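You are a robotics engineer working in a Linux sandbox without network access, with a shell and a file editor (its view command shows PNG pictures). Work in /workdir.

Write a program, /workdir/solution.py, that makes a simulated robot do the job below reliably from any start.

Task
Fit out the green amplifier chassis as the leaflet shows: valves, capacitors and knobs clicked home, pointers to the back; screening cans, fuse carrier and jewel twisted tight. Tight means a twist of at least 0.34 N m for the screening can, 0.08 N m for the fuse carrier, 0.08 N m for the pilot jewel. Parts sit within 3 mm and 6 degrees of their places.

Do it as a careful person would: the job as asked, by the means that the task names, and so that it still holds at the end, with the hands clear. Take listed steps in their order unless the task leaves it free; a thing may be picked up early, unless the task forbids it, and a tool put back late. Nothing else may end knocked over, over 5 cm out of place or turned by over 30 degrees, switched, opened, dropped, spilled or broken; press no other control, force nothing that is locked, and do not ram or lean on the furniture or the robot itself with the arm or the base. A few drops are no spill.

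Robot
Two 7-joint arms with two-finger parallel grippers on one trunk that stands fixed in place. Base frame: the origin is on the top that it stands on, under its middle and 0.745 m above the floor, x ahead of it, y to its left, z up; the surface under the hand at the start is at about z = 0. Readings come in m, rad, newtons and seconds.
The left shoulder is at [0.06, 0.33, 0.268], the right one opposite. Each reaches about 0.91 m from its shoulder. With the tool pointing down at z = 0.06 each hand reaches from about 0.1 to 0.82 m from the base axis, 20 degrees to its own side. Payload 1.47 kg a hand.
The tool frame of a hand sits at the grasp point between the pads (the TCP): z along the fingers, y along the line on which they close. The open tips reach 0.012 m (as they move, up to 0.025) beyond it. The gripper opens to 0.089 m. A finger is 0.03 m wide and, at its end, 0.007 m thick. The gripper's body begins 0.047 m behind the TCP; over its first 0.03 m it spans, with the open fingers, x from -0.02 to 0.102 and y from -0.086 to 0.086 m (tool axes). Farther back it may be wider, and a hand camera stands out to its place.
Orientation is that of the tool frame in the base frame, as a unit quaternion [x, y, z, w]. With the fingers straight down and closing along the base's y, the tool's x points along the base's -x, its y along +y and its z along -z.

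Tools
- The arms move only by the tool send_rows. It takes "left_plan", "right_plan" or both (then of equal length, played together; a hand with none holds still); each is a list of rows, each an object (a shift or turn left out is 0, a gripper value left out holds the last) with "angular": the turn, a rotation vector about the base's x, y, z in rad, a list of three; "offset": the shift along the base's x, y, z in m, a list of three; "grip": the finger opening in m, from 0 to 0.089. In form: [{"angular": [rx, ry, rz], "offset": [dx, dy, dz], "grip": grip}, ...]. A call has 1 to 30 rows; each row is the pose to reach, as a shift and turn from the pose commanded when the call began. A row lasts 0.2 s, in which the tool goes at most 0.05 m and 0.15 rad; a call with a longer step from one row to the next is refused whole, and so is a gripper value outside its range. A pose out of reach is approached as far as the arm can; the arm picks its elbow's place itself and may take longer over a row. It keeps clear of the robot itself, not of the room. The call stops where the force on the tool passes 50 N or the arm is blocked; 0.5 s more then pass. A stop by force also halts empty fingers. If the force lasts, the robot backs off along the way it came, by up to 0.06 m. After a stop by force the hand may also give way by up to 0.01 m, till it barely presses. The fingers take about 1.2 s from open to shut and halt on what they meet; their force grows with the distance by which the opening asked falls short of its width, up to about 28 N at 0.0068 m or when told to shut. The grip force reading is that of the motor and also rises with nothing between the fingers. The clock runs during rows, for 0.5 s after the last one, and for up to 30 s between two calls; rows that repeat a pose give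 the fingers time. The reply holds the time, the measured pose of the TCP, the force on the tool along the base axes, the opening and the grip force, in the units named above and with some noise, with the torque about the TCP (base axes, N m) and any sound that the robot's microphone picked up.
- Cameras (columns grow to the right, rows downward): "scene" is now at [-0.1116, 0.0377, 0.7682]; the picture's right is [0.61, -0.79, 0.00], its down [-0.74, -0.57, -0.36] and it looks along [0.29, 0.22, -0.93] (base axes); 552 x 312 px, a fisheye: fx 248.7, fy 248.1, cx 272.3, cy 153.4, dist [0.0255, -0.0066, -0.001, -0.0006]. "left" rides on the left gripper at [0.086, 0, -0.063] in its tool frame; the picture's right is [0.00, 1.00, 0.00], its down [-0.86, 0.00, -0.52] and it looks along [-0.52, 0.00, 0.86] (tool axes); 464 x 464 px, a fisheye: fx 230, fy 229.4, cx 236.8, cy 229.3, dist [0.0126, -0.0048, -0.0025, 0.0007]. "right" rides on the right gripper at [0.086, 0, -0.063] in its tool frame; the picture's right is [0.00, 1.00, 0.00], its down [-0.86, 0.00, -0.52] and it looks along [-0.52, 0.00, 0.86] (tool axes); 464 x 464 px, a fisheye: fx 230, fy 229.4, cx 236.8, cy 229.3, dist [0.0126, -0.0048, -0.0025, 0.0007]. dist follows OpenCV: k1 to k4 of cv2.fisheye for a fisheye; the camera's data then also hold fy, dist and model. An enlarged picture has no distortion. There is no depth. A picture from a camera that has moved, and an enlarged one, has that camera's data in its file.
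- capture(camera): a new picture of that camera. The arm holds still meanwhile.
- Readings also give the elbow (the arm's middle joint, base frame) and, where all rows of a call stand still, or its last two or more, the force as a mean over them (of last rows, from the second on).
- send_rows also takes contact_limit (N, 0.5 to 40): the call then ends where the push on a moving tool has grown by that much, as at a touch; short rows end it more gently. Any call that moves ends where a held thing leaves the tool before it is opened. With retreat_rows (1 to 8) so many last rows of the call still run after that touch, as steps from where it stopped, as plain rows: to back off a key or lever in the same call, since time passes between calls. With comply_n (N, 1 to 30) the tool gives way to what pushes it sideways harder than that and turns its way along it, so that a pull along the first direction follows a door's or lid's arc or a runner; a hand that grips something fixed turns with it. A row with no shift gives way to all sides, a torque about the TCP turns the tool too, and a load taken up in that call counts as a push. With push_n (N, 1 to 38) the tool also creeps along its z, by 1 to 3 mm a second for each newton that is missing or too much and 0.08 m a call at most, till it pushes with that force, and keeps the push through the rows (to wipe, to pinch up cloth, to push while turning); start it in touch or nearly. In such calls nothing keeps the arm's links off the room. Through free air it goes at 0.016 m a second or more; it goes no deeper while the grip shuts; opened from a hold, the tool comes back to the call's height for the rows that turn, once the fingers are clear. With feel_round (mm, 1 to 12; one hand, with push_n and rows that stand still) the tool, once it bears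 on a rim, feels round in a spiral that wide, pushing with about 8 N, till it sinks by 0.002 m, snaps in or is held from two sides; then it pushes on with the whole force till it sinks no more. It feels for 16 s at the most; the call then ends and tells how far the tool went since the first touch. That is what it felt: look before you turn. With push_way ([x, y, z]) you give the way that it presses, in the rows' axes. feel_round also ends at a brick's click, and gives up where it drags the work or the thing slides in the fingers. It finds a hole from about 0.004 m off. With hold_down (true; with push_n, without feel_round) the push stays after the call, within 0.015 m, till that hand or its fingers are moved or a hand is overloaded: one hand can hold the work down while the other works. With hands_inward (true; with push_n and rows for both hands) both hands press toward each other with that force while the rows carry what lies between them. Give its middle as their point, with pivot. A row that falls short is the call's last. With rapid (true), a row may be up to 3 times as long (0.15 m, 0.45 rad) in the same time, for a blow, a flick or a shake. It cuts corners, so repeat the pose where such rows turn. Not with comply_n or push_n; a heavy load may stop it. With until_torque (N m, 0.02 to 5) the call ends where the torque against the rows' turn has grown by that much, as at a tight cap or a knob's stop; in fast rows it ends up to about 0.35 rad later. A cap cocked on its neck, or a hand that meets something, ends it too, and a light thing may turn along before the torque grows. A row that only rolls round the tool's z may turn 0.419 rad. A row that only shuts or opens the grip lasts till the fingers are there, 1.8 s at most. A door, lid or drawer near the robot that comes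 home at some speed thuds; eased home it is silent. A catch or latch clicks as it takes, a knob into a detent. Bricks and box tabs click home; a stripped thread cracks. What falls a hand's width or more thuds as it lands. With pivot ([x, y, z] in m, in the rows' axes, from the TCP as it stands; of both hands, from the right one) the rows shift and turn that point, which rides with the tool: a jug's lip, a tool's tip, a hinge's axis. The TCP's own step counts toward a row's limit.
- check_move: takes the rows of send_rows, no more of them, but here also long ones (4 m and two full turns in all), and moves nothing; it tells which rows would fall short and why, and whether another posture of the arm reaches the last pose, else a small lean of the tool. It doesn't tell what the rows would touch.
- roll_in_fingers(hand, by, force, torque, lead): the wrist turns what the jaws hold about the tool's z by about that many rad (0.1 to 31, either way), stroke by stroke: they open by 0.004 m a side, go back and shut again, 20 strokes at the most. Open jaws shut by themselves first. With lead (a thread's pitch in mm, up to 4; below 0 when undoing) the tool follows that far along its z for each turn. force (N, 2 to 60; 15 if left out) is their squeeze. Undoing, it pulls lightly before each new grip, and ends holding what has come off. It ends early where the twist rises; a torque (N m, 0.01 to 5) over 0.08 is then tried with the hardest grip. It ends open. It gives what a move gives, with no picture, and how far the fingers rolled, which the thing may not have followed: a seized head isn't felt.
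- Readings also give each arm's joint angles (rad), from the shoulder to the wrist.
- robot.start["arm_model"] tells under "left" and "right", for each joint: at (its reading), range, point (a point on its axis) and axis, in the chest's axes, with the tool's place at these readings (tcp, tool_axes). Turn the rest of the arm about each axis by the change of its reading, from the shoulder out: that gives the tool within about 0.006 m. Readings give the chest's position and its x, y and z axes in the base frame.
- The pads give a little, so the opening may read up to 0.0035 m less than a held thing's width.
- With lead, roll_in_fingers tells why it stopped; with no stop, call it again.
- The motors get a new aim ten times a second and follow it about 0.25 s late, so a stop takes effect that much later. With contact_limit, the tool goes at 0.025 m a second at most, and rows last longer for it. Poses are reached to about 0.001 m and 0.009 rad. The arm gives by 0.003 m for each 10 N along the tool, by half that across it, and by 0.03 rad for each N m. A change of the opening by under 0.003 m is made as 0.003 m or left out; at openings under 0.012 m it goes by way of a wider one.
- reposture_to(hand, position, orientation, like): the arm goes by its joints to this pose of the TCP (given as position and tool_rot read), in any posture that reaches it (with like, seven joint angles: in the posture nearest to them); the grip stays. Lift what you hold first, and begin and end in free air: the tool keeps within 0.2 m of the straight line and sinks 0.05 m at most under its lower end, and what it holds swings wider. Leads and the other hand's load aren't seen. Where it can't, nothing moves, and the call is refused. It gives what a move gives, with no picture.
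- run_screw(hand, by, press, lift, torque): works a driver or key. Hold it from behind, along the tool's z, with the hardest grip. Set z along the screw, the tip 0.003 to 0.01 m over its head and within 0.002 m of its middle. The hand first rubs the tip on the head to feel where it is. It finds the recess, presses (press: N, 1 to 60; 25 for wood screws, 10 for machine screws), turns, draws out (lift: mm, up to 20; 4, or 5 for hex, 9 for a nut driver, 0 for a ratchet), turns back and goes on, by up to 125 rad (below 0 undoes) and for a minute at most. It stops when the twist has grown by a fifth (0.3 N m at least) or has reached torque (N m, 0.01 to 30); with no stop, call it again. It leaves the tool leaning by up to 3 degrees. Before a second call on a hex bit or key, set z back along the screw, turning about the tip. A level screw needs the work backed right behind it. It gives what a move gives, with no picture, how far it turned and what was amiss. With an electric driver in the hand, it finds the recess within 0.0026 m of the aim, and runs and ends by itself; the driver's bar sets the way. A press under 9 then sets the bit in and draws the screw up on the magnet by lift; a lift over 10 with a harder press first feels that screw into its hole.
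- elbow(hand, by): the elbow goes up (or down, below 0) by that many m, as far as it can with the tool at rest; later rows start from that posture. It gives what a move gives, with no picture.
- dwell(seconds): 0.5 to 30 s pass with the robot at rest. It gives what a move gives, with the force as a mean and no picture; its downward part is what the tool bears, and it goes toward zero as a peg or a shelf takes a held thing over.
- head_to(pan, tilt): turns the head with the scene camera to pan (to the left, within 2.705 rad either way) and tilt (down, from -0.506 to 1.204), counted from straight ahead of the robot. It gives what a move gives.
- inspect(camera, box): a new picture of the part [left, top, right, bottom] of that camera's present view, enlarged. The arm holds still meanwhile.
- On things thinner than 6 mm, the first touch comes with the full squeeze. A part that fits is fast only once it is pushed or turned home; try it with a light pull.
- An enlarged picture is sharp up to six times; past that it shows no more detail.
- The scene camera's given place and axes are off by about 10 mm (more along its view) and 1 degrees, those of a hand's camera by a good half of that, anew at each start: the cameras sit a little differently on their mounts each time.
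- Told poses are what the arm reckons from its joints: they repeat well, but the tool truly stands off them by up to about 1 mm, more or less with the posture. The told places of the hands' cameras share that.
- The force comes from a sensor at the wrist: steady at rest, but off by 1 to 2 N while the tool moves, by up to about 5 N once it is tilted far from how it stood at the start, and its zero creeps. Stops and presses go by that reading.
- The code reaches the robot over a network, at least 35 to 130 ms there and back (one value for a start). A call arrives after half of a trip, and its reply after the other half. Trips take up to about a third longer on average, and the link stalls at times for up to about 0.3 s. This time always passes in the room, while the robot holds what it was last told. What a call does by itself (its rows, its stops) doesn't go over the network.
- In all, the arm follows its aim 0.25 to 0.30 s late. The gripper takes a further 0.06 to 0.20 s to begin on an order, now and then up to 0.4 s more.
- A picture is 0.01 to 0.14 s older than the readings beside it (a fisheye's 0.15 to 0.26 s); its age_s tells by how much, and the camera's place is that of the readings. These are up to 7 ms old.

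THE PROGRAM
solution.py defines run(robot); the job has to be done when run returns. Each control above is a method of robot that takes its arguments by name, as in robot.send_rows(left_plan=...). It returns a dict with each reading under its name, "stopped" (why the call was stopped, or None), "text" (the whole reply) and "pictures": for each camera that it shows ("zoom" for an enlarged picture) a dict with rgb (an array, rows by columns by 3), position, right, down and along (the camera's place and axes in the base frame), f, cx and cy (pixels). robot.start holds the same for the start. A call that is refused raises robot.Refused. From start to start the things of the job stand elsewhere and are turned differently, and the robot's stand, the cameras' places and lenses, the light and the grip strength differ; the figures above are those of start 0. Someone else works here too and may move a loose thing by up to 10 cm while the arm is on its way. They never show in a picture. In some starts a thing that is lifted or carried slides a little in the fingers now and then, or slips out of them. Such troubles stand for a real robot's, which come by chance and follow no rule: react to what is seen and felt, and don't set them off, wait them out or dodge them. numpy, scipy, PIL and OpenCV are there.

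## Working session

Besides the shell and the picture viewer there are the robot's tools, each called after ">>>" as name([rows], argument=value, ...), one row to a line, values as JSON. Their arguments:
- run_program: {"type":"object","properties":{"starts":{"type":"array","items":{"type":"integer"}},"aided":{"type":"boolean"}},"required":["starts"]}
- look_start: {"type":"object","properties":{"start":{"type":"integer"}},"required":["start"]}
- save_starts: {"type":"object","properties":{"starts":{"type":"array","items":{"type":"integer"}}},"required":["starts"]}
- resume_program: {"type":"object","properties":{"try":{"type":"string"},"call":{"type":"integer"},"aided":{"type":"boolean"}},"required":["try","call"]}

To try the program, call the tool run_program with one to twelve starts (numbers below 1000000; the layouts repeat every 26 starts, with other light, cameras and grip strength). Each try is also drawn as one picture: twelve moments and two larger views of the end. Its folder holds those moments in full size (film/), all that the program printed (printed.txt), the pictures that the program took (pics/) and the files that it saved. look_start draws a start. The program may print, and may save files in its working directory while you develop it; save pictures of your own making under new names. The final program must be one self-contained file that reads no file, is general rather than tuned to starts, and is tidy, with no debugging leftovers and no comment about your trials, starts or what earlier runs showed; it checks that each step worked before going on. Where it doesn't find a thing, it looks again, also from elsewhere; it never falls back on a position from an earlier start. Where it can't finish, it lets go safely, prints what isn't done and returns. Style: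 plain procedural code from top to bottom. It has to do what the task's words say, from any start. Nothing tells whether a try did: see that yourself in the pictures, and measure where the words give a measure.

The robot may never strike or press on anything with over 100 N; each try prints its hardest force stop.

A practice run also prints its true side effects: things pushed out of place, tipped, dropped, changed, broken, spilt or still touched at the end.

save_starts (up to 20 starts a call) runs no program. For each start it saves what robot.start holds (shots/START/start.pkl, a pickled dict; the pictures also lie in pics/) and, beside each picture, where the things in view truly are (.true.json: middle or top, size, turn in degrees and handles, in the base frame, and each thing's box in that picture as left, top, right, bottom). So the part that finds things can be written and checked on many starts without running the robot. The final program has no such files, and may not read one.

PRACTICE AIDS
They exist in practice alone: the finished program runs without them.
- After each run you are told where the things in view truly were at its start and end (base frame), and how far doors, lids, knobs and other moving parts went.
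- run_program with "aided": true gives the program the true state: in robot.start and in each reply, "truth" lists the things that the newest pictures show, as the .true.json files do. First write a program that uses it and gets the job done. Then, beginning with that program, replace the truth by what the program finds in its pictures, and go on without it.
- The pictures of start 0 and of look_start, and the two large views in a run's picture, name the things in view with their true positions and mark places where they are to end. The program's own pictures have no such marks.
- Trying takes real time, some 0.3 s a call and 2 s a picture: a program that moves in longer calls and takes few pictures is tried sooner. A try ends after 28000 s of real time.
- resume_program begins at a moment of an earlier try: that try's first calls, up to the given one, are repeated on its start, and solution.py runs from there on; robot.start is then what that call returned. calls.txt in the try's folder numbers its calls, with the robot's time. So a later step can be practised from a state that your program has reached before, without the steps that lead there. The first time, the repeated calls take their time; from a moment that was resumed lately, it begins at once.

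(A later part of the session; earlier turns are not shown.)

```bash
cd /workdir/dev/src; cat h_vision.py
```

```text
# ---------------------------------------------------------------- seeing the parts

# The looks of a pixel are its brightness, its red and its blue against its green, and its contrast
# with its neighbours, all as logarithms after balancing the picture. Each entry is mean and spread.
GROUNDS = {
    'table': ((4.80, -0.03, -0.04, -3.8), (0.20, 0.020, 0.025, 0.45)),
    'board': ((4.86, 0.19, -0.24, -3.8), (0.20, 0.022, 0.045, 0.50)),
    'rack': ((5.03, 0.23, -0.46, -3.6), (0.22, 0.040, 0.085, 0.55)),
    'label': ((5.05, 0.07, -0.22, -3.2), (0.25, 0.035, 0.050, 1.00)),
    'block': ((5.05, 0.23, -0.40, -3.6), (0.22, 0.040, 0.085, 0.55)),
    'chassis': ((4.30, -0.20, -0.18, -3.5), (0.25, 0.070, 0.070, 0.60)),
}
MATERIALS = {
    'cream': ((5.02, 0.07, -0.19, -2.5), (0.30, 0.040, 0.055, 0.9)),
    'line': ((4.30, 0.07, -0.12, -0.7), (0.40, 0.040, 0.050, 0.5)),
    'black': ((3.62, 0.05, -0.04, -2.2), (0.33, 0.045, 0.045, 1.0)),
    'metal': ((5.02, 0.02, -0.06, -2.6), (0.27, 0.035, 0.040, 0.8)),
    'hollow': ((4.45, 0.04, -0.10, -2.4), (0.35, 0.055, 0.060, 0.8)),
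    'disc': ((5.00, 0.10, -0.11, -2.8), (0.30, 0.080, 0.085, 1.0)),
    'glass': ((4.72, 0.09, -0.15, -1.9), (0.28, 0.085, 0.115, 0.6)),
    'pins': ((4.50, 0.05, -0.12, -1.2), (0.60, 0.060, 0.075, 0.6)),
    'red': ((4.23, 1.25, -0.11, -1.9), (0.25, 0.250, 0.080, 1.0)),
    'brown': ((4.20, 0.64, -0.43, -3.0), (0.25, 0.120, 0.120, 0.9)),
    'blue': ((4.35, -0.33, 0.42, -3.2), (0.22, 0.110, 0.100, 0.8)),
}
ANYTHING = ((4.6, 0.05, -0.1, -2.6), (0.7, 0.22, 0.22, 1.2))


def pierce(eye, rays, solid):
    """How far each ray runs until it enters the solid; infinite where it misses it."""
    middle, axes, half = solid
    start, along = (eye - middle) @ axes, rays @ axes + 1e-12
    ends = (-half[[0, -2, -1]] - start) / along, (half[[0, -2, -1]] - start) / along
    near, far = np.minimum(*ends).max(-1), np.maximum(*ends).min(-1)
    if len(half) == 2:
        a, b = (along[..., :2] ** 2).sum(-1), along[..., :2] @ start[:2]
        root = np.sqrt((b * b - a * (start[:2] @ start[:2] - half[0] ** 2)).clip(0))
        near, far = np.maximum(near, (-b - root) / a), np.minimum(far, (root - b) / a)
    return np.where((near < far) & (near > 0), near, np.inf)


def rays_of(view, pixels):
    flat = (pixels - vec(view['cx'], view['cy'])) / view['f']
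    return unit(np.concatenate([flat, np.ones(flat.shape[:-1] + (1,))], -1) @ view['axes'].T)


def gripper_solids(hand):
    """The fingers and the palm, as far as the hand's own camera sees them."""
    (position, axes), half = pose_of(hand), gap_of(hand) / 2
    tip = fingertip(2 * half)
    boxes = [((0, 0, -0.085), (0.03, 0.09, 0.04))]
    for s in (1, -1):
        boxes += [((0, s * (half + 0.008), tip - 0.025), (0.0155, 0.008, 0.0255)),
                  ((0, s * (half + 0.03), -0.04), (0.018, 0.028, 0.03))]
    return [(position + axes @ middle, axes, vec(*size)) for middle, size in boxes]


def fit_of(looks, model, doubt):
    """The logarithm of how well the looks suit a model, with room for outliers and for overexposure."""
    mean, spread = np.float32(model)
    spread, ones = spread + doubt, np.ones(4, np.float32)
    return -5 * np.log1p(((looks - mean) / spread) ** 2 @ ones / 6) - np.log(spread) @ ones


def blur(image, sigma):
    return cv2.GaussianBlur(np.float32(image), (0, 0), sigma)


def grounds_in(view, gripper):
    """A coarse map of the view: the distance to the fixed thing in each pixel, and which ground it is."""
    rays = rays_of(view, np.dstack(np.meshgrid(*[(np.arange(100) + 0.5) * len(view['rgb']) / 100 - 0.5] * 2)))
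    depth, ground = -view['eye'][2] / rays[..., 2].clip(None, -0.01), np.zeros((100, 100), int)
    others = [solid for part in PARTS if part.get('fitted') for solid in part_solids(part)]
    for name, solid in [*BENCH['solids'].items(), *enumerate(others + gripper)]:
        run = pierce(view['eye'], rays, solid)
        ground[run < depth] = list(GROUNDS).index(name) if name in GROUNDS else -1
        depth = np.minimum(depth, run)
    x, y, _ = in_bench(view['eye'] + depth[..., None] * rays).transpose(2, 0, 1)
    return depth, np.where((y > -370) & (np.abs(x) < 700), ground, -1)


def balance(looks, ground, step):
    """The smooth offset by which light and camera shift the looks of the known grounds."""
    off = (cv2.resize(looks, (100, 100), interpolation=cv2.INTER_AREA) - np.float32(list(GROUNDS.values()))[ground, 0])
    weight = (ground >= 0) / (1 + np.exp(3 * off[..., 3]))
    if weight.sum() < 20:
        return 0
    local = whole = np.median(off[weight > 0.5 * weight.max()], 0)
    for _ in range(3):
        trust = weight / (1 + (((off - local) / (0.3, 0.03, 0.04, 0.6)) ** 2).sum(-1)) ** 2
        sigma = 0.018 / step / len(looks) * 100
        local = (blur(off * trust[..., None], sigma) + 0.004 * whole) / (blur(trust, sigma)[..., None] + 0.004)
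    return cv2.resize(np.float32(local * (1, 1, 1, 0)), looks.shape[:2])


def study(picture, point, half, step):
    """The picture redrawn to face the point at step metres a pixel, with each material's evidence."""
    count, reach = int(half / step), np.linalg.norm(point - picture['eye'])
    view = dict(eye=picture['eye'], axes=frame(point - picture['eye'], picture['axes'][:, 0]), f=reach / step,
                cx=count, cy=count, step=step)
    source = project(picture, grid(point, view['axes'], count * step, step))
    view['rgb'], size = sample(picture['rgb'], source), (2 * count + 1,) * 2
    inside = ((source > 3) & (source < len(picture['rgb']) - 4)).all(-1)
    depth, ground = grounds_in(view, picture['gripper'])
    ground[cv2.resize(np.float32(inside), (100, 100), interpolation=cv2.INTER_AREA) < 0.99] = -1
    logs = np.log(blur(view['rgb'], 0.8) + 8)
    down, right = np.gradient(blur(logs, 0.0003 / step) * np.float32(MM / step), axis=(0, 1))
    slope = np.sqrt((right ** 2 + down ** 2).mean(-1))
    looks = np.dstack([logs.mean(-1), logs[..., 0] - logs[..., 1], logs[..., 2] - logs[..., 1],
                       np.log(blur(slope, 0.0007 / step) + 0.01)])
    looks -= balance(looks, ground, step)
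    blown = np.float32(view['rgb'].max(-1, keepdims=True) >= 250)
    ground = cv2.resize(ground, size, interpolation=cv2.INTER_NEAREST)
    plain = fit_of(looks, ANYTHING, 0) - 2.5 * (ground >= 0)
    for k, model in enumerate(GROUNDS.values()):
        near = cv2.dilate(np.uint8(ground == k), np.ones((int(0.008 / step),) * 2)) > 0
        plain[near] = np.maximum(plain[near], fit_of(looks[near], model, blown[near] * np.float32([0, 0.04, 0.02, 0])))
    most = np.where(ground < 0, 0.5, 3) * inside
    doubt = blown * np.float32([0.15, 0.07, 0.08, 0.5])
    evidence = {name: np.float32((fit_of(looks, model, doubt) - plain).clip(-3 * inside, most))
                for name, model in MATERIALS.items()}
    evidence['mirror'] = evidence[None] = np.zeros(size, np.float32)
    noise = np.percentile(slope[inside], 25).clip(0.008, 0.04) if inside.any() else 0.04
    edges = np.dstack([(right ** 2 - down ** 2).mean(-1), 2 * (right * down).mean(-1)])
    edges *= (inside / (slope ** 2 + (4 * noise) ** 2))[..., None]
    return dict(view, logs=logs, looks=looks, evidence=evidence, noise=noise, edges=edges, ground=ground,
                depth=cv2.resize(depth, size, interpolation=cv2.INTER_NEAREST) * inside)


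def paint(view, part, size, scale=1.0, shift=0.0):
    """An image with the number of the part's piece seen in each pixel, or -1; and the pieces' pixels."""
    pieces = [corners for _, corners in SHAPES[part['kind']]]
    level = (view['eye'] - part['at']) @ part['axes'][:, 2]
    pixels = [np.float32(project(view, part['at'] + corners @ part['axes'].T) * scale + shift) for corners in pieces]
    image = np.full((size, size), -1, np.int8)
    for k in np.argsort([-abs(np.clip(level, c[:, 2].min(), c[:, 2].max()) - level) for c in pieces]):
        cv2.fillConvexPoly(image, np.int32(np.round(cv2.convexHull(pixels[k]) * 16)), int(k), shift=4)
    return image, pixels


def on_floor(view, kind, ray, axes, floor=None):
    """The part, turned like this, where the ray through its middle lets it rest."""
    height = -corners_of(placed(kind, np.zeros(3), axes))[:, 2].min()
    if floor is None:
        floor = floor_under(view['eye'] + ray * (height + 0.006 - view['eye'][2]) / ray[2])
    return placed(kind, view['eye'] + ray * (height + floor - view['eye'][2]) / ray[2], axes)


def search(view, kind, point, reach, step, turns, most):
    """The likeliest poses, at most so many, of a part that rests within reach of the point."""
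    scale, margin = view['step'] / step, int(0.62 * height_of(kind) / step) + int(0.008 / step)
    source = project(view, point) + grid(np.zeros(2), np.eye(2), margin + int(reach / step), 1) / scale
    colours = [view['evidence'][material] for material, _ in SHAPES[kind]]
    colours = np.dstack(colours + [np.max(colours, 0).clip(0)])
    colours, edges = [sample(cv2.blur(image, (round(1 / scale),) * 2), source) for image in (colours, view['edges'])]
    maps = []
    for axes in turns:
        part = on_floor(view, kind, unit(point - view['eye']), axes)
        pieces = paint(view, part, 2 * margin + 1, scale, margin - project(view, point) * scale)[0]
        down, right = np.gradient(blur(pieces >= 0, 0.8))
        rim = np.dstack([right ** 2 - down ** 2, 2 * right * down]) / (np.hypot(right, down)[..., None] + 1e-3)
        inner = np.float32(pieces[..., None] == np.arange(colours.shape[-1]))
        inner[..., -1] = -1.0 * (blur(pieces >= 0, 0.003 / step) > 0.08) * (pieces < 0)
        maps.append(cv2.matchTemplate(colours, inner, cv2.TM_CCORR) * (step / MM) ** 2
                    + cv2.matchTemplate(edges, rim, cv2.TM_CCORR) * 20 * step / MM)
    maps, found = np.array(maps), []
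    while len(found) < most and maps.max() > 0:
        k, v, u = np.unravel_index(maps.argmax(), maps.shape)
        found.append(dict(on_floor(view, kind, rays_of(view, source[v + margin, u + margin]), turns[k]),
                          score=maps.max()))
        sides = [0, 2] if kind == 'knob' else [2]
        alike = ((np.array(turns) * turns[k]).sum(1)[:, sides] > 0.6).all(1) | (reach > 0.05)
        near = int(0.45 * height_of(kind) / step) + 2
        maps[alike, max(v - near, 0):v + near + 1, max(u - near, 0):u + near + 1] = 0
    return found


def leanings(view, part):
    """The pose itself, and the ways in which a long part may lean on the board's edge near there."""
    axis, middle, poses = part['axes'][:, 2], middle_of(part), [part]
    low, high = (floor_under(middle + side * 0.6 * height_of(part['kind']) * axis) for side in (-1, 1))
    if abs(axis[2]) < 0.5 and abs(high - low) > 0.005:
        poses += [on_floor(view, part['kind'], unit(middle - view['eye']),
                           turn(np.cross(axis, UP) * lean * np.sign(high - low)) @ part['axes'], min(low, high))
                  for lean in (0.19, 0.32)]
    return poses


def outline(view, part):
    """Points on the part's visible edges, the edges' normals, and the evidence for an edge along these."""
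    image, pixels = paint(view, part, len(view['rgb']))
    materials = [material for material, _ in SHAPES[part['kind']]] + [None]
    points, normals, pieces = [], [], []
    for k, (_, corners) in enumerate(SHAPES[part['kind']]):
        loop = cv2.convexHull(pixels[k], returnPoints=False)[:, 0]
        loop = np.r_[loop, loop[0]]
        sides = np.diff(pixels[k][loop], axis=0)
        length = np.r_[0, np.linalg.norm(sides, axis=1).cumsum()]
        at = np.arange(0.5, length[-1], 0.0012 / view['step'])
        points.append(np.transpose([np.interp(at, length, values) for values in corners[loop].T]))
        normals.append(unit(sides[np.searchsorted(length, at) - 1, ::-1] * (1, -1)))
        pieces += [k] * len(at)
    points, normals = part['at'] + np.vstack(points) @ part['axes'].T, np.vstack(normals)
    on = project(view, points)
    probes = np.int32(np.round([on - 1.6 * normals, on + 1.6 * normals, on])).clip(0, len(image) - 1)
    inner, outer = image[probes[:2, :, 1], probes[:2, :, 0]]
    run = np.linalg.norm(points - view['eye'], axis=1)
    keep = (inner == pieces) & (outer != inner) & (run < view['depth'][probes[2, :, 1], probes[2, :, 0]] + 0.004)
    points, normals, on, inner, outer = points[keep], normals[keep], on[keep], inner[keep], outer[keep]
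    if len(points) < 10:
        return None
    lines = on[:, None] + normals[:, None] * ALONG[:, None] * MM / view['step']
    across = normals[:, None, ::-1] * (1, -1) * 0.0004 / view['step']
    logs = sum(sample(view['logs'], lines + k * across) for k in (-2, -1, 0, 1, 2)) / 5
    contrast = np.sqrt((np.gradient(logs, ALONG, axis=1) ** 2).mean(-1)) / view['noise']
    edge = 0.7 * contrast ** 2 / (contrast ** 2 + 3 ** 2) + 0.15 * np.log1p(contrast / 5)
    evidence = np.array([sample(view['evidence'][material], lines) for material in materials])
    lead = (evidence[inner, np.arange(len(inner))] - evidence[outer, np.arange(len(inner))]).clip(-3, 3)
    region = 0.25 * (lead.cumsum(1) - lead / 2)
    return points, normals, edge, 4 * edge + 0.6 * (region - region.max(1, keepdims=True)).clip(-5)


ALONG = np.arange(-20, 21) * 0.25           # mm across an edge


def refine(views, part, slack, windows=(2.5, 1.2, 0.6, 0.35), axes=np.eye(3)):
    """Move the part until its edges lie on those in the views. slack says how far its shift and its turn
    (along and about these axes) may stray from the pose given."""
    both = np.kron(np.eye(2), axes)
    firm, total = both @ np.diag(1 / np.square(slack)) @ both.T, np.zeros(6)
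    for window in windows:
        slopes, scores, middle = [], [], middle_of(part)
        for view in views:
            seen = outline(view, part)
            if seen is not None:
                points, normals, _, score = seen
                moved = project(view, points[:, None] + 1e-4 * np.eye(3)) - project(view, points)[:, None]
                slope = (moved * normals[:, None]).sum(-1) / 1e-4 * view['step'] / MM
                slopes.append(np.c_[slope, np.cross(points - middle, slope)])
                scores.append(score)
        if not slopes:
            break
        slope, chance, change = np.vstack(slopes), np.exp(np.vstack(scores)), np.zeros(6)
        for _ in range(8):
            weight = chance * np.exp(-0.5 * ((ALONG - (slope @ change)[:, None]) / window) ** 2)
            mass = weight.sum(1) + 1e-9
            trust = mass / (mass + 8 * window / 0.25) / (3 * (0.3 + window) ** 2)
            offset = weight @ ALONG / mass
            change = np.linalg.solve(slope.T * trust @ slope + firm, slope.T @ (trust * offset) - firm @ total)
        total += change
        part = dict(part, **placed(part['kind'], middle + change[:3], turn(change[3:]) @ part['axes']))
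    return part


def rate(views, part):
    """How well the part in this pose suits the views: its evidence in all, and per area and per edge."""
    area = colour = length = sharp = 1e-6
    for view in views:
        image, seen = paint(view, part, len(view['rgb']))[0], outline(view, part)
        if seen is not None:
            image[view['depth'] < np.linalg.norm(middle_of(part) - view['eye']) - 0.03] = -1
            for k, (material, _) in enumerate(SHAPES[part['kind']]):
                colour += view['evidence'][material][image == k].sum() * (view['step'] / MM) ** 2
            area += (image >= 0).sum() * (view['step'] / MM) ** 2
            length += len(seen[2])
            sharp += seen[2][:, np.abs(ALONG) < 0.3].max(1).clip(0, 1).sum()
    return dict(part, score=colour + 25 * (sharp - 0.45 * length), colour=colour / area, sharp=sharp / length)
```

```bash
cd /workdir/dev/src; cat i_plan.py z_dev.py; cat ../load.py ../lay.py
```

```text
# ---------------------------------------------------------------- planning

ZONES = {                                   # mm: the stretch of a part's axis that the pads may hold
    'knob': (7, 21), 'jewel': (0, 14), 'fuse': (18, 31), 'capacitor': (2, 69), 'small valve': (10, 48),
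    'can': (0, 69), 'black valve': (42, 78), 'brown valve': (42, 78),
}
SEATED = {                                  # bench mm: the height of a fitted part's underside
    'knob': 65, 'jewel': 65, 'fuse': 64, 'capacitor': 63, 'small valve': 70, 'can': 64, 'black valve': 64,
    'brown valve': 64,
}
FOOTED = ('black valve', 'brown valve')
LET_GO = 0.009                              # how much wider than a part the fingers open to release it


def wary_balls(gap):
    """The gripper with a margin: a slight one at the fingers and a wider one behind them."""
    balls = hand_balls(gap)
    balls[:, 3] += np.where(balls[:, 2] > -0.025, 0.0012, 0.005)
    return balls


def room_for(positions, axes, balls, solids):
    """The clearance of balls in the tool frame, for tool poses."""
    return clearance(positions[..., None, :] + balls[:, :3] @ np.swapaxes(axes, -1, -2), balls[:, 3], solids, 0.015)


def in_tool(part, position, axes):
    return {'kind': part['kind'], 'at': (part['at'] - position) @ axes, 'axes': axes.T @ part['axes']}


def in_base(held, position, axes):
    return {'kind': held['kind'], 'at': position + axes @ held['at'], 'axes': axes @ held['axes']}


def tool_for(held, part):
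    """The tool pose that puts the held part into this pose."""
    axes = part['axes'] @ held['axes'].T
    return part['at'] - axes @ held['at'], axes


def holds_of(part, rough):
    """The stretches by which the pads can hold the part. Each has a frame, its ends along that frame's z,
    whether the part is wider below it, the spins about z at which the fingers may close, and a cost."""
    kind, at, axes = part['kind'], part['at'], part['axes']
    if abs(axes[2, 2]) > 0.8:
        spins = np.arange(0, 24, 6 if kind == 'knob' else 1) * np.pi / 12
    else:
        rolls = np.arange(-4, 5) * 0.15 if rough > 1 else np.arange(-2, 3) * 0.2
        spins = np.arctan2(axes[2, 1], axes[2, 0]) + np.r_[rolls, rolls + np.pi]
    holds = [(at, axes, *ZONES[kind], kind in ('knob', *FOOTED) and axes[2, 2] > -0.8, spins, 0)]
    if rough and kind in FOOTED:
        holds.append((at, axes, 14, 40, False, spins, 0.2))
    elif rough > 1 and abs(axes[2, 2]) < 0.5 and kind != 'small valve':
        holds.append((middle_of(part), frame(axes[:, 2], UP)[:, [1, 2, 0]], -3, 3, False, (0, np.pi), 0))
    return holds


def pad_places(low, high, ledge, lean, least):
    """Where the fingertips may lie, across and along a stretch, for a tool that is this far off a straight
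    grip from its top; and what each place costs."""
    along, beyond = (a.reshape(-1, 1) for a in np.meshgrid(np.arange(low - 12, high + 12, 2),
                                                           (-9, -7, -5, -3, -1.5, 0, 1.5, 3, 6, 9)))
    line, sin, cos = np.arange(-20, 110), np.sin(lean), np.cos(lean)
    across = beyond * np.sign(round(sin, 3))
    depth = np.minimum(15 - np.abs(across * cos - (line - along) * sin),
                       19 - np.abs(across * sin + (line - along) * cos - 19))
    grasp = (depth / 3).clip(0, 1) * ((line >= low) & (line <= high))
    length = grasp.sum(1) + 1e-6
    cost = 8 / length + 0.008 * np.abs(grasp @ line / length - (low + 2 * high) / 3) + 0.01 * np.abs(beyond[:, 0] - 6 * abs(sin))
    good = (length >= least) & ~(ledge & ((depth > 0) & (line < low)).any(1))
    return across[good, 0] * MM, along[good, 0] * MM, cost[good]


def grips_of(part, leans, rough, skew=0):
    """The ways to take a part that leave the gripper room, one for each direction of the tool, with the
    places that the tool may take. With a skew the closing fingers turn the part by that angle."""
    aligned, grips = placed(part['kind'], middle_of(part), about_z(skew) @ part['axes']), []
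    for at, own, low, high, ledge, spins, more in holds_of(aligned, rough):
        corners = (corners_of(aligned) - at) @ own
        corners = corners[(corners[:, 2] >= low * MM) | (not ledge)]
        for lean in leans:
            across, along, costs = pad_places(low, high, ledge, lean, 2.5 if rough > 1 else 6)
            for spin in spins:
                spun, reach = own @ about_z(spin), corners @ about_z(spin)[:, 1]
                axes, width = spun @ about_y(np.pi - lean), np.ptp(reach)
                if axes[2, 2] < -0.4 and len(costs):
                    tips = np.c_[across, np.full(len(along), reach.min() + width / 2), along]
                    grips.append({'part': aligned, 'axes': axes, 'width': width, 'skew': abs(skew), 'costs': costs,
                                  'positions': at + tips @ spun.T - fingertip(width) * axes[:, 2],
                                  'cost': more + 2 * max(0, axes[2, 2] + 0.72) + 1.2 * abs(axes[2, 1]) + 2 * abs(skew)})
    return grips


def clear_places(grip, part, solids):
    """The places of a grip at which the fingers have room, open and shut: cost, position and opening."""
    shut, options = room_for(grip['positions'], grip['axes'], wary_balls(grip['width']), solids), {}
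    free = np.flatnonzero(shut > 0)
    for wider, more in ((0.006, 0.6), (0.016, 0)) if len(free) else ():
        gap = min(0.089, grip['width'] + wider + 0.04 * grip['skew'])
        room = room_for(grip['positions'][free], grip['axes'], wary_balls(gap), solids + part_solids(part))
        for k, least in zip(free, np.minimum(shut[free], room)):
            if least > 0:
                options[k] = (grip['costs'][k] + more - 80 * min(least, 0.003), grip['positions'][k], gap)
    return sorted(options.values(), key=lambda option: option[0])


def way_in(hand, position, axes, balls, solids, backs, carried=np.zeros((0, 4))):
    """The posture from which the tool can slide to a pose, the step back to there, and the cost; or None."""
    joints, cost = best_posture(hand, position, axes, balls[:3], solids, 0.008, joints_of(hand))
    for back in backs if joints is not None else ():
        start = follow(hand, joints, position + back, axes)
        if (start is not None and arm_room(hand, start[None], np.vstack([balls, carried]), solids)[0] > 0.006
                and room_for(position + np.linspace(0, 1, 12)[:, None] * back, axes, balls, solids).min() > 0):
            return {'position': position, 'axes': axes, 'joints': start, 'back': back, 'cost': 0.3 * cost}
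    return None


def way_to_put(hand, held, width, goals, solids):
    """The best way to bring the held part down into one of the goal poses, or None."""
    if not goals:
        return None
    positions, axes = (np.array(values) for values in zip(*[tool_for(held, goal) for goal in goals]))
    balls = np.vstack([wary_balls(width), wary_balls(min(0.089, width + LET_GO))])
    room = room_for(positions, axes, balls, solids)
    costs, ways = vec(*[goal['cost'] for goal in goals]) - 80 * room.clip(None, 0.01), []
    for k in [k for k in np.argsort(costs) if room[k] > 0][:60]:
        if len(ways) >= 4 and costs[k] > min(way['cost'] for way in ways):
            break
        way = way_in(hand, positions[k], axes[k], balls, solids, np.outer((0.03, 0.05, 0.08, 0.11), UP), part_balls(held))
        if way:
            ways.append(dict(way, goal=goals[k], cost=way['cost'] + costs[k]))
    return min(ways, key=lambda way: way['cost'], default=None)


def seats(held, place):
    """The poses that the held part may have in its place. A knob must be held by the flats of its bar."""
    kind, yaws = held['kind'], np.arange(24) * np.pi / 12
    if kind == 'knob':
        yaws = [BENCH['yaw'] + np.pi / 2] if abs(held['axes'][1, 1]) > 0.99 else []
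    return [{'kind': kind, 'at': on_bench(*place[:2], SEATED[kind]), 'axes': about_z(yaw), 'cost': 0} for yaw in yaws]


def free_spots(hand, part):
    """A few roomy, level spots within easy reach, where the part can be put down."""
    spots = grid(on_bench(0, -70, 0), BENCH['axes'], (0.46, 0.2), 0.02).reshape(-1, 3)
    spots[:, 2] = [floor_under(spot) for spot in spots]
    x, y, _ = in_bench(spots).T
    x0, x1, y0, y1 = BOXES['board'][:4]
    to_edge = np.abs(np.max([x0 - x, x - x1, y0 - y, y - y1], 0)) * MM
    room = np.min([distance(spots + 0.012 * UP, solid) for solid in obstacles(hand, [part, 'board'])], 0)
    cost = (4 * np.abs(np.linalg.norm((spots - SHOULDER[hand])[:, :2], axis=1) - 0.42) - 15 * room.clip(None, 0.11)
            + 0.7 * np.linalg.norm(spots - part['at'], axis=1) + 0.2 * RANDOM.random(len(spots)))
    cost[(room < 0.05) | (to_edge < (0.03 if height_of(part['kind']) < 0.04 else 0.05))] = np.inf
    found = []
    while len(found) < 4 and np.isfinite(cost.min()):
        found.append((spots[cost.argmin()], cost.min()))
        cost[np.linalg.norm(spots - found[-1][0], axis=1) < 0.07] = np.inf
    return [(spot, cost - found[0][1]) for spot, cost in found]


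def rests(hand, held, width, spots):
    """Poses in which the held part may be let go so that it is easier to fit: standing, if it can stand,
    or lying with its top towards the arm."""
    kind, goals, balls = held['kind'], [], np.vstack([wary_balls(width), wary_balls(min(0.089, width + LET_GO))])
    lean = np.arctan2(-held['axes'][0, 2], -held['axes'][2, 2])
    if abs(held['axes'][1, 2]) > 0.7:
        pitches = {0: 2, 0.4: 2, -0.4: 2}
    else:
        pitches = {np.sign(lean) * np.pi / 2 - lean: 2}
        if kind in ('knob', 'jewel', 'capacitor', 'can'):
            pitches[-lean] = 0
        if kind == 'knob':
            pitches.update({np.sign(lean) * tilt - lean: 1.2 * tilt for tilt in (0.15, 0.3, 0.45)})
    for pitch, cost in pitches.items():
        tool = about_y(np.pi + pitch)
        level = in_base(held, np.zeros(3), tool)
        lowest = corners_of(level)[:, 2].min()
        drop = max(0, lowest - (balls[:, :3] @ tool[2] - balls[:, 3]).min() + 0.0002)
        if tool[2, 2] > -0.45 or drop > (0.007 if kind == 'knob' or cost else 0):
            continue
        for yaw in np.arange(16) * np.pi / 8:
            axes = about_z(yaw) @ level['axes']
            for spot, more in spots:
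                facing = axes[:, 2] @ unit((SHOULDER[hand] - spot) * (1, 1, 0)) if axes[2, 2] < 0.7 else 1
                if facing > -0.2:
                    goals.append(dict(placed(kind, spot + (middle_of(level)[2] - lowest + drop) * UP, axes),
                                      cost=cost + more + 150 * drop + 0.5 * (1 - facing) + 2 * max(0, tool[2, 2] + 0.72)))
    return goals


def plan(hand, part, grips, goals_for):
    """The best of the grips from which the part can be brought into one of its goal poses, or None."""
    solids, puts, plans = obstacles(hand, [part]), {}, []
    telling = [0, 2] if part['kind'] == 'knob' else [2]
    for grip in sorted(grips, key=lambda grip: grip['cost'] + grip['costs'].min()):
        axes, middling = grip['axes'], grip['positions'][grip['costs'].argmin()]
        if len(plans) >= 8:
            break
        if not len(postures(hand, middling + 0.02 * unit(SHOULDER[hand] - middling), axes)):
            continue
        along, misses = -0.07 * axes[:, 2], 0
        backs = [0.07 * unit(UP + unit(along)), along, 0.07 * UP, along * (1, 1, 0.4), 0.045 * UP, along * (0.7, 0.7, 0.3)]
        for cost, position, gap in clear_places(grip, part, solids):
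            held = in_tool(grip['part'], position, axes)
            key = (*np.round(middle_of(held) / 0.003), *np.round(held['axes'][:, telling] * 20).ravel())
            if key in puts and puts[key] is None:
                continue
            pick = way_in(hand, position, axes, wary_balls(gap), solids + part_solids(part), backs)
            if pick:
                puts[key] = way_to_put(hand, held, grip['width'], goals_for(held, grip['width']), solids)
                if puts[key]:
                    plans.append(dict(pick, held=held, width=grip['width'], gap=gap, put=puts[key],
                                      cost=grip['cost'] + cost + pick['cost'] + puts[key]['cost']))
                    break
            misses += not pick
            if misses >= 4:
                break
    return min(plans, key=lambda found: found['cost'], default=None)


def plan_fit(hand, part, place):
    """A grip from which the part can go straight into its place, the straighter the better."""
    most = 22.5 if part['kind'] == 'knob' else 60
    grips = grips_of(part, np.radians(np.arange(-most, most + 1, 7.5)), 0)
    for grip in grips:
        grip['cost'] += 0.8 * np.arccos(min(1, -grip['axes'][:, 2] @ part['axes'][:, 2]))
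    return plan(hand, part, grips, lambda held, width: seats(held, place))


def plan_rest(hand, part):
    """A grip from which the part can be put down better; awkward grips are tried last."""
    spots, near, all_round = free_spots(hand, part), np.arange(-67.5, 68, 7.5), np.arange(-172.5, 181, 7.5)
    for leans, rough, skews in ((near, 1, [0]), (all_round, 1, [0]), (all_round, 2, [0]), (all_round[1::2], 2, (0.3, -0.3, 0.55, -0.55))):
        grips = [grip for skew in skews for grip in grips_of(part, np.radians(leans), rough, skew)]
        found = plan(hand, part, grips, lambda held, width: rests(hand, held, width, spots))
        if found:
            return dict(found, tier=(len(leans), rough, len(skews)))
    return None
import pickle, time
np.set_printoptions(precision=3, suppress=True, linewidth=170)
LOG=[]; TRUTH={}
_call=call
def call(name, **a):
    t0=NOW.get('clock',0); q0={h:joints_of(h) for h in HANDS}
    try: r=_call(name,**a)
    except Exception as e:
        print('REFUSED',name,str(e)[:200]); raise
    if name=='reposture_to':
        h=a['hand']; err=np.abs(joints_of(h)-a['like']).max()
        if VERB or err>0.5 or r['stopped']: print('  swing %s dq %.2f dt %.1f err %.2f'%(h,np.abs(q0[h]-a['like']).max(),r['clock']-t0,err),(1000*(pose_of(h)[0]-a['position'])).round(1),r['stopped'] or '')
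    if 'truth' in r: NOW['truth']=r['truth']
    return r
VERB=True
def keep(view,tag,**k):
    if view is None: return None
    v={a:b for a,b in view.items() if a!='rgb'}; v.update(k); v['tag']=tag; v['png']=cv2.imencode('.png',view['rgb'])[1]; v['truth']=NOW.get('truth'); v['clock']=NOW['clock']
    for h in HANDS: v[h]=(pose_of(h),joints_of(h),gap_of(h))
    v['bench']=(BENCH['origin'],BENCH['yaw']); v['mounts']={h:{a:b for a,b in m.items() if a!='rgb'} for h,m in MOUNTS.items()}; LOG.append(v); return view
def save(): pickle.dump(LOG,open('log.pkl','wb'))
import glob,pickle,json,sys,time
exec(''.join(open(f).read() for f in sorted(glob.glob('/workdir/dev/src/[a-y]_*.py'))))
np.set_printoptions(precision=3,suppress=True,linewidth=170)
def std_bench(s): set_bench(vec(0.4555,0.2494,0)+(0.0355*vec(1,1,0) if s%26==2 else 0),np.radians(-135))
def load(run):
    L=pickle.load(open(f'/workdir/runs/{run}'+'/log.pkl','rb'))
    for v in L:
        if 'png' in v: v['rgb']=cv2.imdecode(v['png'],1)
    if run.startswith('021'):
        for v in L:
            o,y=v['bench']; v['eye']=v['eye']+(o[2]-0.0011)*v['left'][0][1][:,2]; v['bench']=(o*(1,1,0),y)
    return L
def montage(ims,cols,out='/workdir/dev/v.png',scale=1):
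    ims=[cv2.resize(np.ascontiguousarray(i),None,fx=scale,fy=scale,interpolation=cv2.INTER_AREA) if scale!=1 else i for i in ims]
    h=max(i.shape[0] for i in ims); w=max(i.shape[1] for i in ims); M=np.zeros((-(-len(ims)//cols)*h,cols*w,3),np.uint8)
    for k,i in enumerate(ims): r,c=divmod(k,cols); M[r*h:r*h+i.shape[0],c*w:c*w+i.shape[1]]=i if i.ndim==3 else i[...,None]
    cv2.imwrite(out,M[:,:,::-1])
def draw_solid(im,v,solid,col=(255,255,0)):
    m,ax,h=solid
    if len(h)==3:
        import itertools
        for a in range(3):
            for s in itertools.product((1,-1),repeat=2):
                P=np.zeros((12,3)); P[:,a]=np.linspace(-1,1,12); P[:,[i for i in range(3) if i!=a]]=s; P=m+(P*h)@ax.T
                if ((P-v['eye'])@v['axes'][:,2]>0.02).all(): cv2.polylines(im,[(project(v,P)*16).astype(np.int32)],False,col,1,cv2.LINE_AA,4)
    else:
        t=np.linspace(0,6.3,40)
        for s in (1,-1):
            P=m+np.c_[h[0]*np.cos(t),h[0]*np.sin(t),s*h[1]+0*t]@ax.T
            if ((P-v['eye'])@v['axes'][:,2]>0.02).all(): cv2.polylines(im,[(project(v,P)*16).astype(np.int32)],False,col,1,cv2.LINE_AA,4)
def ray(v,uv):
    x=(uv[0]-v['cx'])/v['f']; y=(uv[1]-v['cy'])/v.get('fy',v['f']) if v.get('model') else (uv[1]-v['cy'])/v['f']
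    if v.get('model'):
        td=np.hypot(x,y); t=td
        for _ in range(8): t=td/np.polyval([*v['dist'][::-1],1],t*t)
        return v['axes']@vec(np.sin(t)*x/td,np.sin(t)*y/td,np.cos(t))
    return v['axes']@unit(vec(x,y,1))
def tri(*obs):
    M=np.zeros((3,3)); b=np.zeros(3)
    for v,uv in obs: d=ray(v,uv); Q=np.eye(3)-np.outer(d,d); M+=Q; b+=Q@v['eye']
    P=np.linalg.solve(M,b); return in_bench(P).round(1),round(1000*max(np.linalg.norm(np.cross(P-v['eye'],ray(v,uv))) for v,uv in obs),1)
def onz(v,uv,z):
    d=ray(v,uv); return in_bench(v['eye']+d*(z*MM+BENCH['origin'][2]-v['eye'][2])/d[2]).round(1)
def plane(v,P0,ex,ey,xr,yr,res,tick=20):
    xs=np.arange(xr[0],xr[1],res); ys=np.arange(yr[1],yr[0],-res); X,Y=np.meshgrid(xs,ys)
    P=BENCH['origin']+((vec(*P0)+X[...,None]*vec(*ex)+Y[...,None]*vec(*ey))*MM)@BENCH['axes'].T
    im=sample(v['rgb'],project(v,P)).copy()
    for x in np.arange(np.ceil(xr[0]/tick)*tick,xr[1],tick):
        c=int((x-xr[0])/res); cv2.putText(im,'%d'%x,(c+2,12),0,0.36,(255,255,0))
        for y in np.arange(np.ceil(yr[0]/tick)*tick,yr[1],tick):
            r=int((yr[1]-y)/res); cv2.circle(im,(c,r),1,(255,255,0),-1)
            if x<xr[0]+tick: cv2.putText(im,'%d'%y,(2,r-2),0,0.36,(255,255,0))
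    return im
KIND={'pointer knob':'knob','pilot jewel':'jewel','fuse carrier':'fuse','tall can capacitor':'capacitor','small glass valve':'small valve','screening can':'can','black-footed valve':'black valve','brown-footed valve':'brown valve'}
def enter(v):
    """restore NOW and BENCH for a logged picture"""
    set_bench(*v['bench'])
    for h in HANDS:
        (p,R),q,g=v[h]; NOW[h+'_position']=p; NOW[h+'_tool_rot']=Rotation.from_matrix(R).as_quat(); NOW[h+'_joint angles']=q; NOW[h+'_finger_gap']=g
        if 'mounts' in v: MOUNTS[h]=dict(v['mounts'][h],rgb=np.zeros((464,464,3),np.uint8))
    if 'gripper' not in v: v['gripper']=gripper_solids(v.get('hand','left'))
    return v
def overlay(view,parts,cols=((255,255,0),(0,255,255),(255,0,255)),txt=None):
    im=view['rgb'].copy()
    for p,c in zip(parts,list(cols)+[(255,255,0)]*30):
        o=outline(view,p)
        if o is None: continue
        for u in project(view,o[0]): cv2.circle(im,tuple(np.int32(u*16).tolist()),10,c,-1,cv2.LINE_AA,4)
    if txt:
        for k,t in enumerate(txt.split('\n')): cv2.putText(im,t,(3,16+17*k),0,0.55,(255,255,255),1,cv2.LINE_AA)
    return im
def layout(s,flip=0):
    """true parts of a layout; heading of leaning ones guessed; flip: reverse polarity"""
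    al={}
    for c in ['scene','right','left']:
        for t in json.load(open(f'/workdir/shots/{s}/pics/000_{c}.true.json'))['things']: al[(t['name'],tuple(t['centre']))]=t
    std_bench(s); out=[]
    LF={0:(-2,0,0),4:(15,11,0),6:(-6,12,0),14:(-45,-11,0),21:(22,4,0),24:(-78,-6,0),11:(-24,3,-.024),2:(-13,-11,0),1:(-85,-8,.05),13:(75,5,0),17:(-55,-10,.06),19:(-70,0,.06),20:(55,0,.04),7:(15,5,0),8:(25,5,0),9:(10,8,0),10:(10,5,0),12:(20,0,0),25:(20,8,0)}
    BENCH['solids']['leaflet']=leaflet(*LF.get(s,(0,5,0)),3)
    for t in al.values():
        kind=KIND.get(t['name'])
        if kind in (None,'small valve'): continue
        c=vec(*t['centre']); tilt=np.radians(t['tilt']); yaw=np.radians(t['yaw'])
        if t['tilt']<25 or t['tilt']>170: axes=about_z(yaw+np.pi/2)@about_y(tilt)
        elif kind=='knob': axes=about_z(yaw+np.pi*flip)@(turn([1.75,0,0])@about_z(-0.37) if t['tilt']<104 else turn([1.87,0,0]))
        else:
            h=yaw+np.pi/2
            if abs(t['tilt']-90)>3:
                x,y,_=in_bench(c); d=vec(np.sign(x),0,0) if abs(abs(x)-400)<abs(abs(y+20)-140) else vec(0,np.sign(y+20),0)
                d=BENCH['axes']@d; hs=yaw+np.arange(4)*np.pi/2; h=hs[np.argmin([np.cos(a)*d[0]+np.sin(a)*d[1] for a in hs])]+(np.pi if t['tilt']>90 else 0)
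            axes=about_z(h)@about_y(tilt)
            if flip: axes=axes@about_y(np.pi)
        p=placed(kind,c-(axes[:,0]*0.0023 if kind=='knob' else 0),axes)
        if abs(t['tilt']-90)<3 and kind!='knob': p['at']=p['at']+UP*(floor_under(c)-corners_of(p)[:,2].min()) if abs(floor_under(c)-corners_of(p)[:,2].min())<0.003 else p['at']
        out.append(p)
    out+=[dict(kind='small valve',at=on_bench(*h),axes=np.eye(3)) for h in RACK_HOLES['small valve']]
    return out
ORDER=['knob','jewel','fuse','capacitor','small valve','can','black valve','brown valve']
```

```bash
cd /workdir/dev; cat t8.py; echo ------; cat t9.py; echo -----; cat t11.py; echo ----; cat t1.py; echo ----; cat e16.py; ls ../runs; cat t4.py
```

```text
exec(open('/workdir/dev/load.py').read())
SURVEY=[(-400,-130),(-420,140),(-150,-210),(-150,160),(100,160),(130,-190),(340,100),(350,-130)]
OUT={}
for s in [int(a) for a in sys.argv[1:]]:
    L=load('021_start%d'%s); T=L[0]['things']; W=[enter(v) for v in L if v['tag']=='wide']; find_leaflet([W[3],W[4]]); lf=BENCH['solids']['leaflet']
    tiles=[v for v in L if v['tag']=='tile']; pts=[(x+dx,y+dy) for x,y in SURVEY for dx in(-75,75) for dy in(-75,75)]; C=[]; t0=time.time()
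    for k,(v,(x,y)) in enumerate(zip(tiles,pts)):
        enter(v); BENCH['solids']['leaflet']=lf; c=on_bench(x,y,15); view=study(v,c,0.125,0.0005)
        for kind in SHAPES:
            for p in search(view,kind,c,0.085,0.002,rest_turns(kind,24),4):
                if p['score']<60: continue
                q=rate([view],refine([view],p,(0.01,0.01,0.002,0.1,0.1,0.3))); q['s0']=p['score']; q['tile']=k; C.append(q)
    OUT[s]=C; print(s,len(C),time.time()-t0)
    pickle.dump(C,open('/tmp/sv%d.pkl'%s,'wb'))
------
exec(open('/workdir/dev/load.py').read())
for kind in SHAPES:
    tr=[]; fa=[]
    for s in (0,4,6,14,21,24,11,2):
        std_bench(s); T=pickle.load(open(f'/workdir/runs/021_start{s}/log.pkl','rb'))[0]['things']; C=[c for c in pickle.load(open('/tmp/sv%d.pkl'%s,'rb')) if c['kind']==kind]
        for t in T:
            if KIND[t['name']]!=kind: continue
            N=[c for c in C if np.linalg.norm(middle_of(c)-t['centre'])<0.012]; b=max(N,key=lambda c:c['score'],default=None)
            tr.append((b['score'],b['s0'],b['colour'],b['sharp'],s,*in_bench(vec(*t['centre']))[:2]) if b else (0,0,0,0,s,*in_bench(vec(*t['centre']))[:2]))
        for c in C:
            if min(np.linalg.norm(middle_of(c)-t['centre'])-max(t['size'])/2 for t in T)>0.015: fa.append((c['score'],c['s0'],c['colour'],c['sharp'],s,*in_bench(middle_of(c))[:2]))
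    print(kind,'median',np.median(tr,0)[:4].round(1)); 
    for r in sorted(tr)[:4]: print('   true ',np.round(r,2))
    for r in sorted(fa)[::-1][:5]: print('   false',np.round(r,2))
-----
exec(open('/workdir/dev/load.py').read())
ims=[]; E=[]
for s in (0,4,6,14,21,24,11,2):
    L=load('021_start%d'%s); G={}; W=[enter(v) for v in L if v['tag']=='wide']; find_leaflet([W[3],W[4]]); SO=BENCH['solids']
    for v in L:
        if v['tag']=='close' and KIND[v['thing']['name']] in('can','capacitor'): G.setdefault(tuple(v['thing']['centre']),[]).append(enter(v))
    BENCH['solids']=SO
    for c,vs in G.items():
        t=vs[0]['thing']; kind=KIND[t['name']]; c=vec(*c); views=[study(v,c,0.065,0.0003) for v in vs]
        cands=[q for p in search(views[0],kind,c,0.012,0.001,rest_turns(kind,72),4) for q in leanings(views[0],p)]
        p=max([rate(views,refine(views,p,(0.01,0.01,0.004,0.2,0.2,0.3))) for p in cands],key=lambda p:p['score'])
        for w in views:
            a=p['axes'][:,2]; sg=np.sign((w['eye']-c)@a); end=middle_of(p)+sg*a*height_of(kind)/2; ang=np.degrees(np.arcsin(unit(w['eye']-end)@a*sg))
            if ang<10: continue
            F=frame(a*sg,w['eye']-end)[:,[1,0,2]]*(1,-1,1); px=project(w,grid(end,F,0.02,0.00025)); im=sample(w['rgb'],px).copy()
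            cv2.putText(im,'%d %.0f %s'%(len(E),ang,'top' if sg>0 else 'bot'),(2,12),0,0.45,(255,255,0)); ims.append(im); E.append((kind,ang,sample(w['logs'],px),w['noise'],{m:sample(w['evidence'][m],px) for m in ('blue','disc')}))
montage(ims,10); pickle.dump(E,open('/tmp/ends.pkl','wb'))
----
exec(open('/workdir/dev/load.py').read())
starts=[int(a) for a in sys.argv[1:]] or (0,4,6,14,21,24,11,2)
ims=[]; OUT=[]
for s in starts:
    L=load('021_start%d'%s); G={}
    for v in L:
        if v['tag']=='close': G.setdefault(tuple(v['thing']['centre']),[]).append(v)
    for c,vs in G.items():
        t=vs[0]['thing']; kind=KIND.get(t['name'])
        if kind is None: continue
        t0=time.time(); c=vec(*c); half=0.065 if height_of(kind)>0.05 else 0.045
        views=[study(enter(v),c,half,0.0003 if half>0.05 else 0.00022) for v in vs]; t1=time.time()
        cands=[q for p in search(views[0],kind,c,0.012,0.001,rest_turns(kind,72),4) for q in leanings(views[0],p)]
        for h in RACK_HOLES.get(kind,()):
            p=dict(kind=kind,at=on_bench(*h),axes=np.eye(3))
            if np.linalg.norm(middle_of(p)-c)<0.02: cands.append(p)
        t2=time.time()
        res=sorted([rate(views,refine(views,p,(0.01,0.01,0.004,0.2,0.2,0.3))) for p in cands],key=lambda p:-p['score'])
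        if not res: print(s,kind,'none'); ims+=[overlay(w,[],txt='none') for w in views]; continue
        res=res[:1]+[r for r in res if r['axes'][:,2]@res[0]['axes'][:,2]<0.8 or (kind=='knob' and r['axes'][:,0]@res[0]['axes'][:,0]<0.8)]; p=res[0]; m=middle_of(p)+(p['axes'][:,0]*0.0023 if kind=='knob' else 0); e=(m-c)*1e3; tilt=np.degrees(np.arccos(p['axes'][2,2]))
        bad=np.abs(e).max()>1.5 or abs(tilt-t['tilt'])>3
        print('%s %2d %-12s n%d'%('!!' if bad else '  ',s,kind,len(views)),e.round(1),'tilt %.0f/%d'%(tilt,t['tilt']),'score %.0f next %.0f col %.2f sharp %.2f'%(p['score'],res[1]['score'] if len(res)>1 else 0,p['colour'],p['sharp']),'t %.2f %.2f %.2f'%(t1-t0,t2-t1,time.time()-t2))
        ims+=[overlay(w,[p],txt="%d %s"%(s,kind)) for w in views if (np.abs(e).max()>2.2 or abs(tilt-t["tilt"])>3.5) and kind!="small valve"]; OUT.append((s,p,bad,[ (w['looks'],paint(w,p,len(w['rgb']))[0],w['ground']) for w in views]))
montage(ims[:24],6,scale=0.72)
pickle.dump(OUT,open('/tmp/fits.pkl','wb'))
----
def part_solids(part): return [rod(part['c']-0.03*UP,part['c']+part['h']*UP,part['r'])]
def holding(hand): return True
VERB=False
SURVEY=[(-400,-130),(-420,140),(-150,-210),(-150,160),(100,160),(130,-190),(340,100),(350,-130)]
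def run(robot):
    NOW.update(robot.start,robot=robot); note_mounts(robot.start['pictures']); T=robot.start['truth']
    find_chassis()
    for h in ('left','right'):
        take_turn(h); m=MOUNTS[h]; ok=calibrate(h); print(h,ok,(BENCH['origin']*1000).round(1),np.degrees(BENCH['yaw']).round(2),((MOUNTS[h]['eye']-m['eye'])*1000).round(1),round(NOW['clock']))
    h='left'; take_turn(h); red=(0,None); TT={}
    for x,y in SURVEY:
        ok=look_at(h,on_bench(x,y,15),0.36)
        keep(photograph(h),'wide')
        for t in NOW['truth']: TT[t['name'],tuple(np.round(t['centre'],2))]=t
        for dx in (-75,75):
            for dy in (-75,75):
                v=keep(zoom(h,on_bench(x+dx,y+dy,15),0.11),'tile')
                if v is None: continue
                for t in NOW['truth']: TT[t['name'],tuple(np.round(t['centre'],2))]=t
    for t in T: TT[t['name'],tuple(np.round(t['centre'],2))]=t
    things=[]
    for t in TT.values():
        if not any(u['name']==t['name'] and np.linalg.norm(vec(*u['centre'])-t['centre'])<0.01 for u in things): things.append(t)
    print(len(things),[t['name'][:5] for t in things if t not in T])
    for t in things: PARTS.append(dict(c=vec(*t['centre']),h=t['foot_top_z'][1]-t['centre'][2],r=0.02 if t['tilt']<30 else t['size'][2]/2,t=t))
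    for p in sorted(PARTS,key=lambda p:np.arctan2(p['c'][1]-0.33,p['c'][0]-0.06)):
        t=p['t']; c=p['c']
        if in_bench(c)[0]<-700 or max(t['size'])>0.1: continue
        a=np.radians(t['yaw']+90); d=vec(np.cos(a),np.sin(a),0); d=d*np.sign(d@(vec(0.35,0.25,0)-c))
        for k,side in enumerate((UP,unit(UP+0.9*d))):
            if not look_at(h,c,0.19,side,but=[p]): print('no view',t['name'],c); continue
            keep(zoom(h,c,0.065 if max(t['size'])>0.05 else 0.045),'close',thing=t,k=k)
    LOG[0]['things']=things
    save()
003_start1
004_start0
005_start0
006_start0
007_start0
007_start2
007_start5
008_start0
009_start0
010_start0
011_start2
012_start10
013_start10
014_start10
015_start8
016_start8
017_start24
018_start10
019_start10
019_start3
019_start5
019_start8
020_start5
020_start8
021_start0
021_start11
021_start14
021_start2
021_start21
021_start24
021_start4
021_start6
exec(open('/workdir/dev/load.py').read()); exec(open('/workdir/dev/lay.py').read())
v=enter(load('021_start0')[0])
for h in HANDS: NOW[h+'_joint angles']=PARKED[h]
hand='left'
for s in [int(a) for a in sys.argv[2:]] or range(26):
    PARTS[:]=layout(s,int(sys.argv[1])); line=[]; t0=time.time()
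    for kind in ORDER:
        for place in PLACES[kind]:
            loose=[p for p in PARTS if p['kind']==kind and not p.get('fitted')]
            if not loose: continue
            part=loose[0]; txt=kind[:3]+':'
            for step in range(4):
                f=plan_fit(hand,part,place)
                if f: txt+='F%d(%.1f)'%(np.degrees(np.arccos(-f['held']['axes'][2,2])),f['cost']); part.update(f['put']['goal'],fitted=True); break
                f=plan_rest(hand,part)
                if not f: txt+='!!NONE %s %s'%((middle_of(part)*1000).round(),part['axes'][:,2].round(1)); part.update(at=on_bench(*place[:2],SEATED[kind]),axes=about_z(BENCH['yaw']+np.pi/2),fitted=True); break
                g=f['put']['goal']; txt+='%s%s%d(%.1f)>'%({(48,2,1):'*',(24,2,4):'**'}.get(f['tier'],''),'L' if abs(g['axes'][2,2])<0.5 else 'S',np.degrees(np.arccos(-f['held']['axes'][2,2])),f['cost'])
                part.update(g)
                if g['axes'][2,2]>0.5: part.update(axes=frame(UP,g['axes'][:,0]),at=vec(*g['at'][:2],floor_under(g['at'])))
            line.append(txt)
    print(s,'%.0fs'%(time.time()-t0),' '.join(l for l in line if 'F0' not in l[:8] or '!!' in l),flush=True)
```

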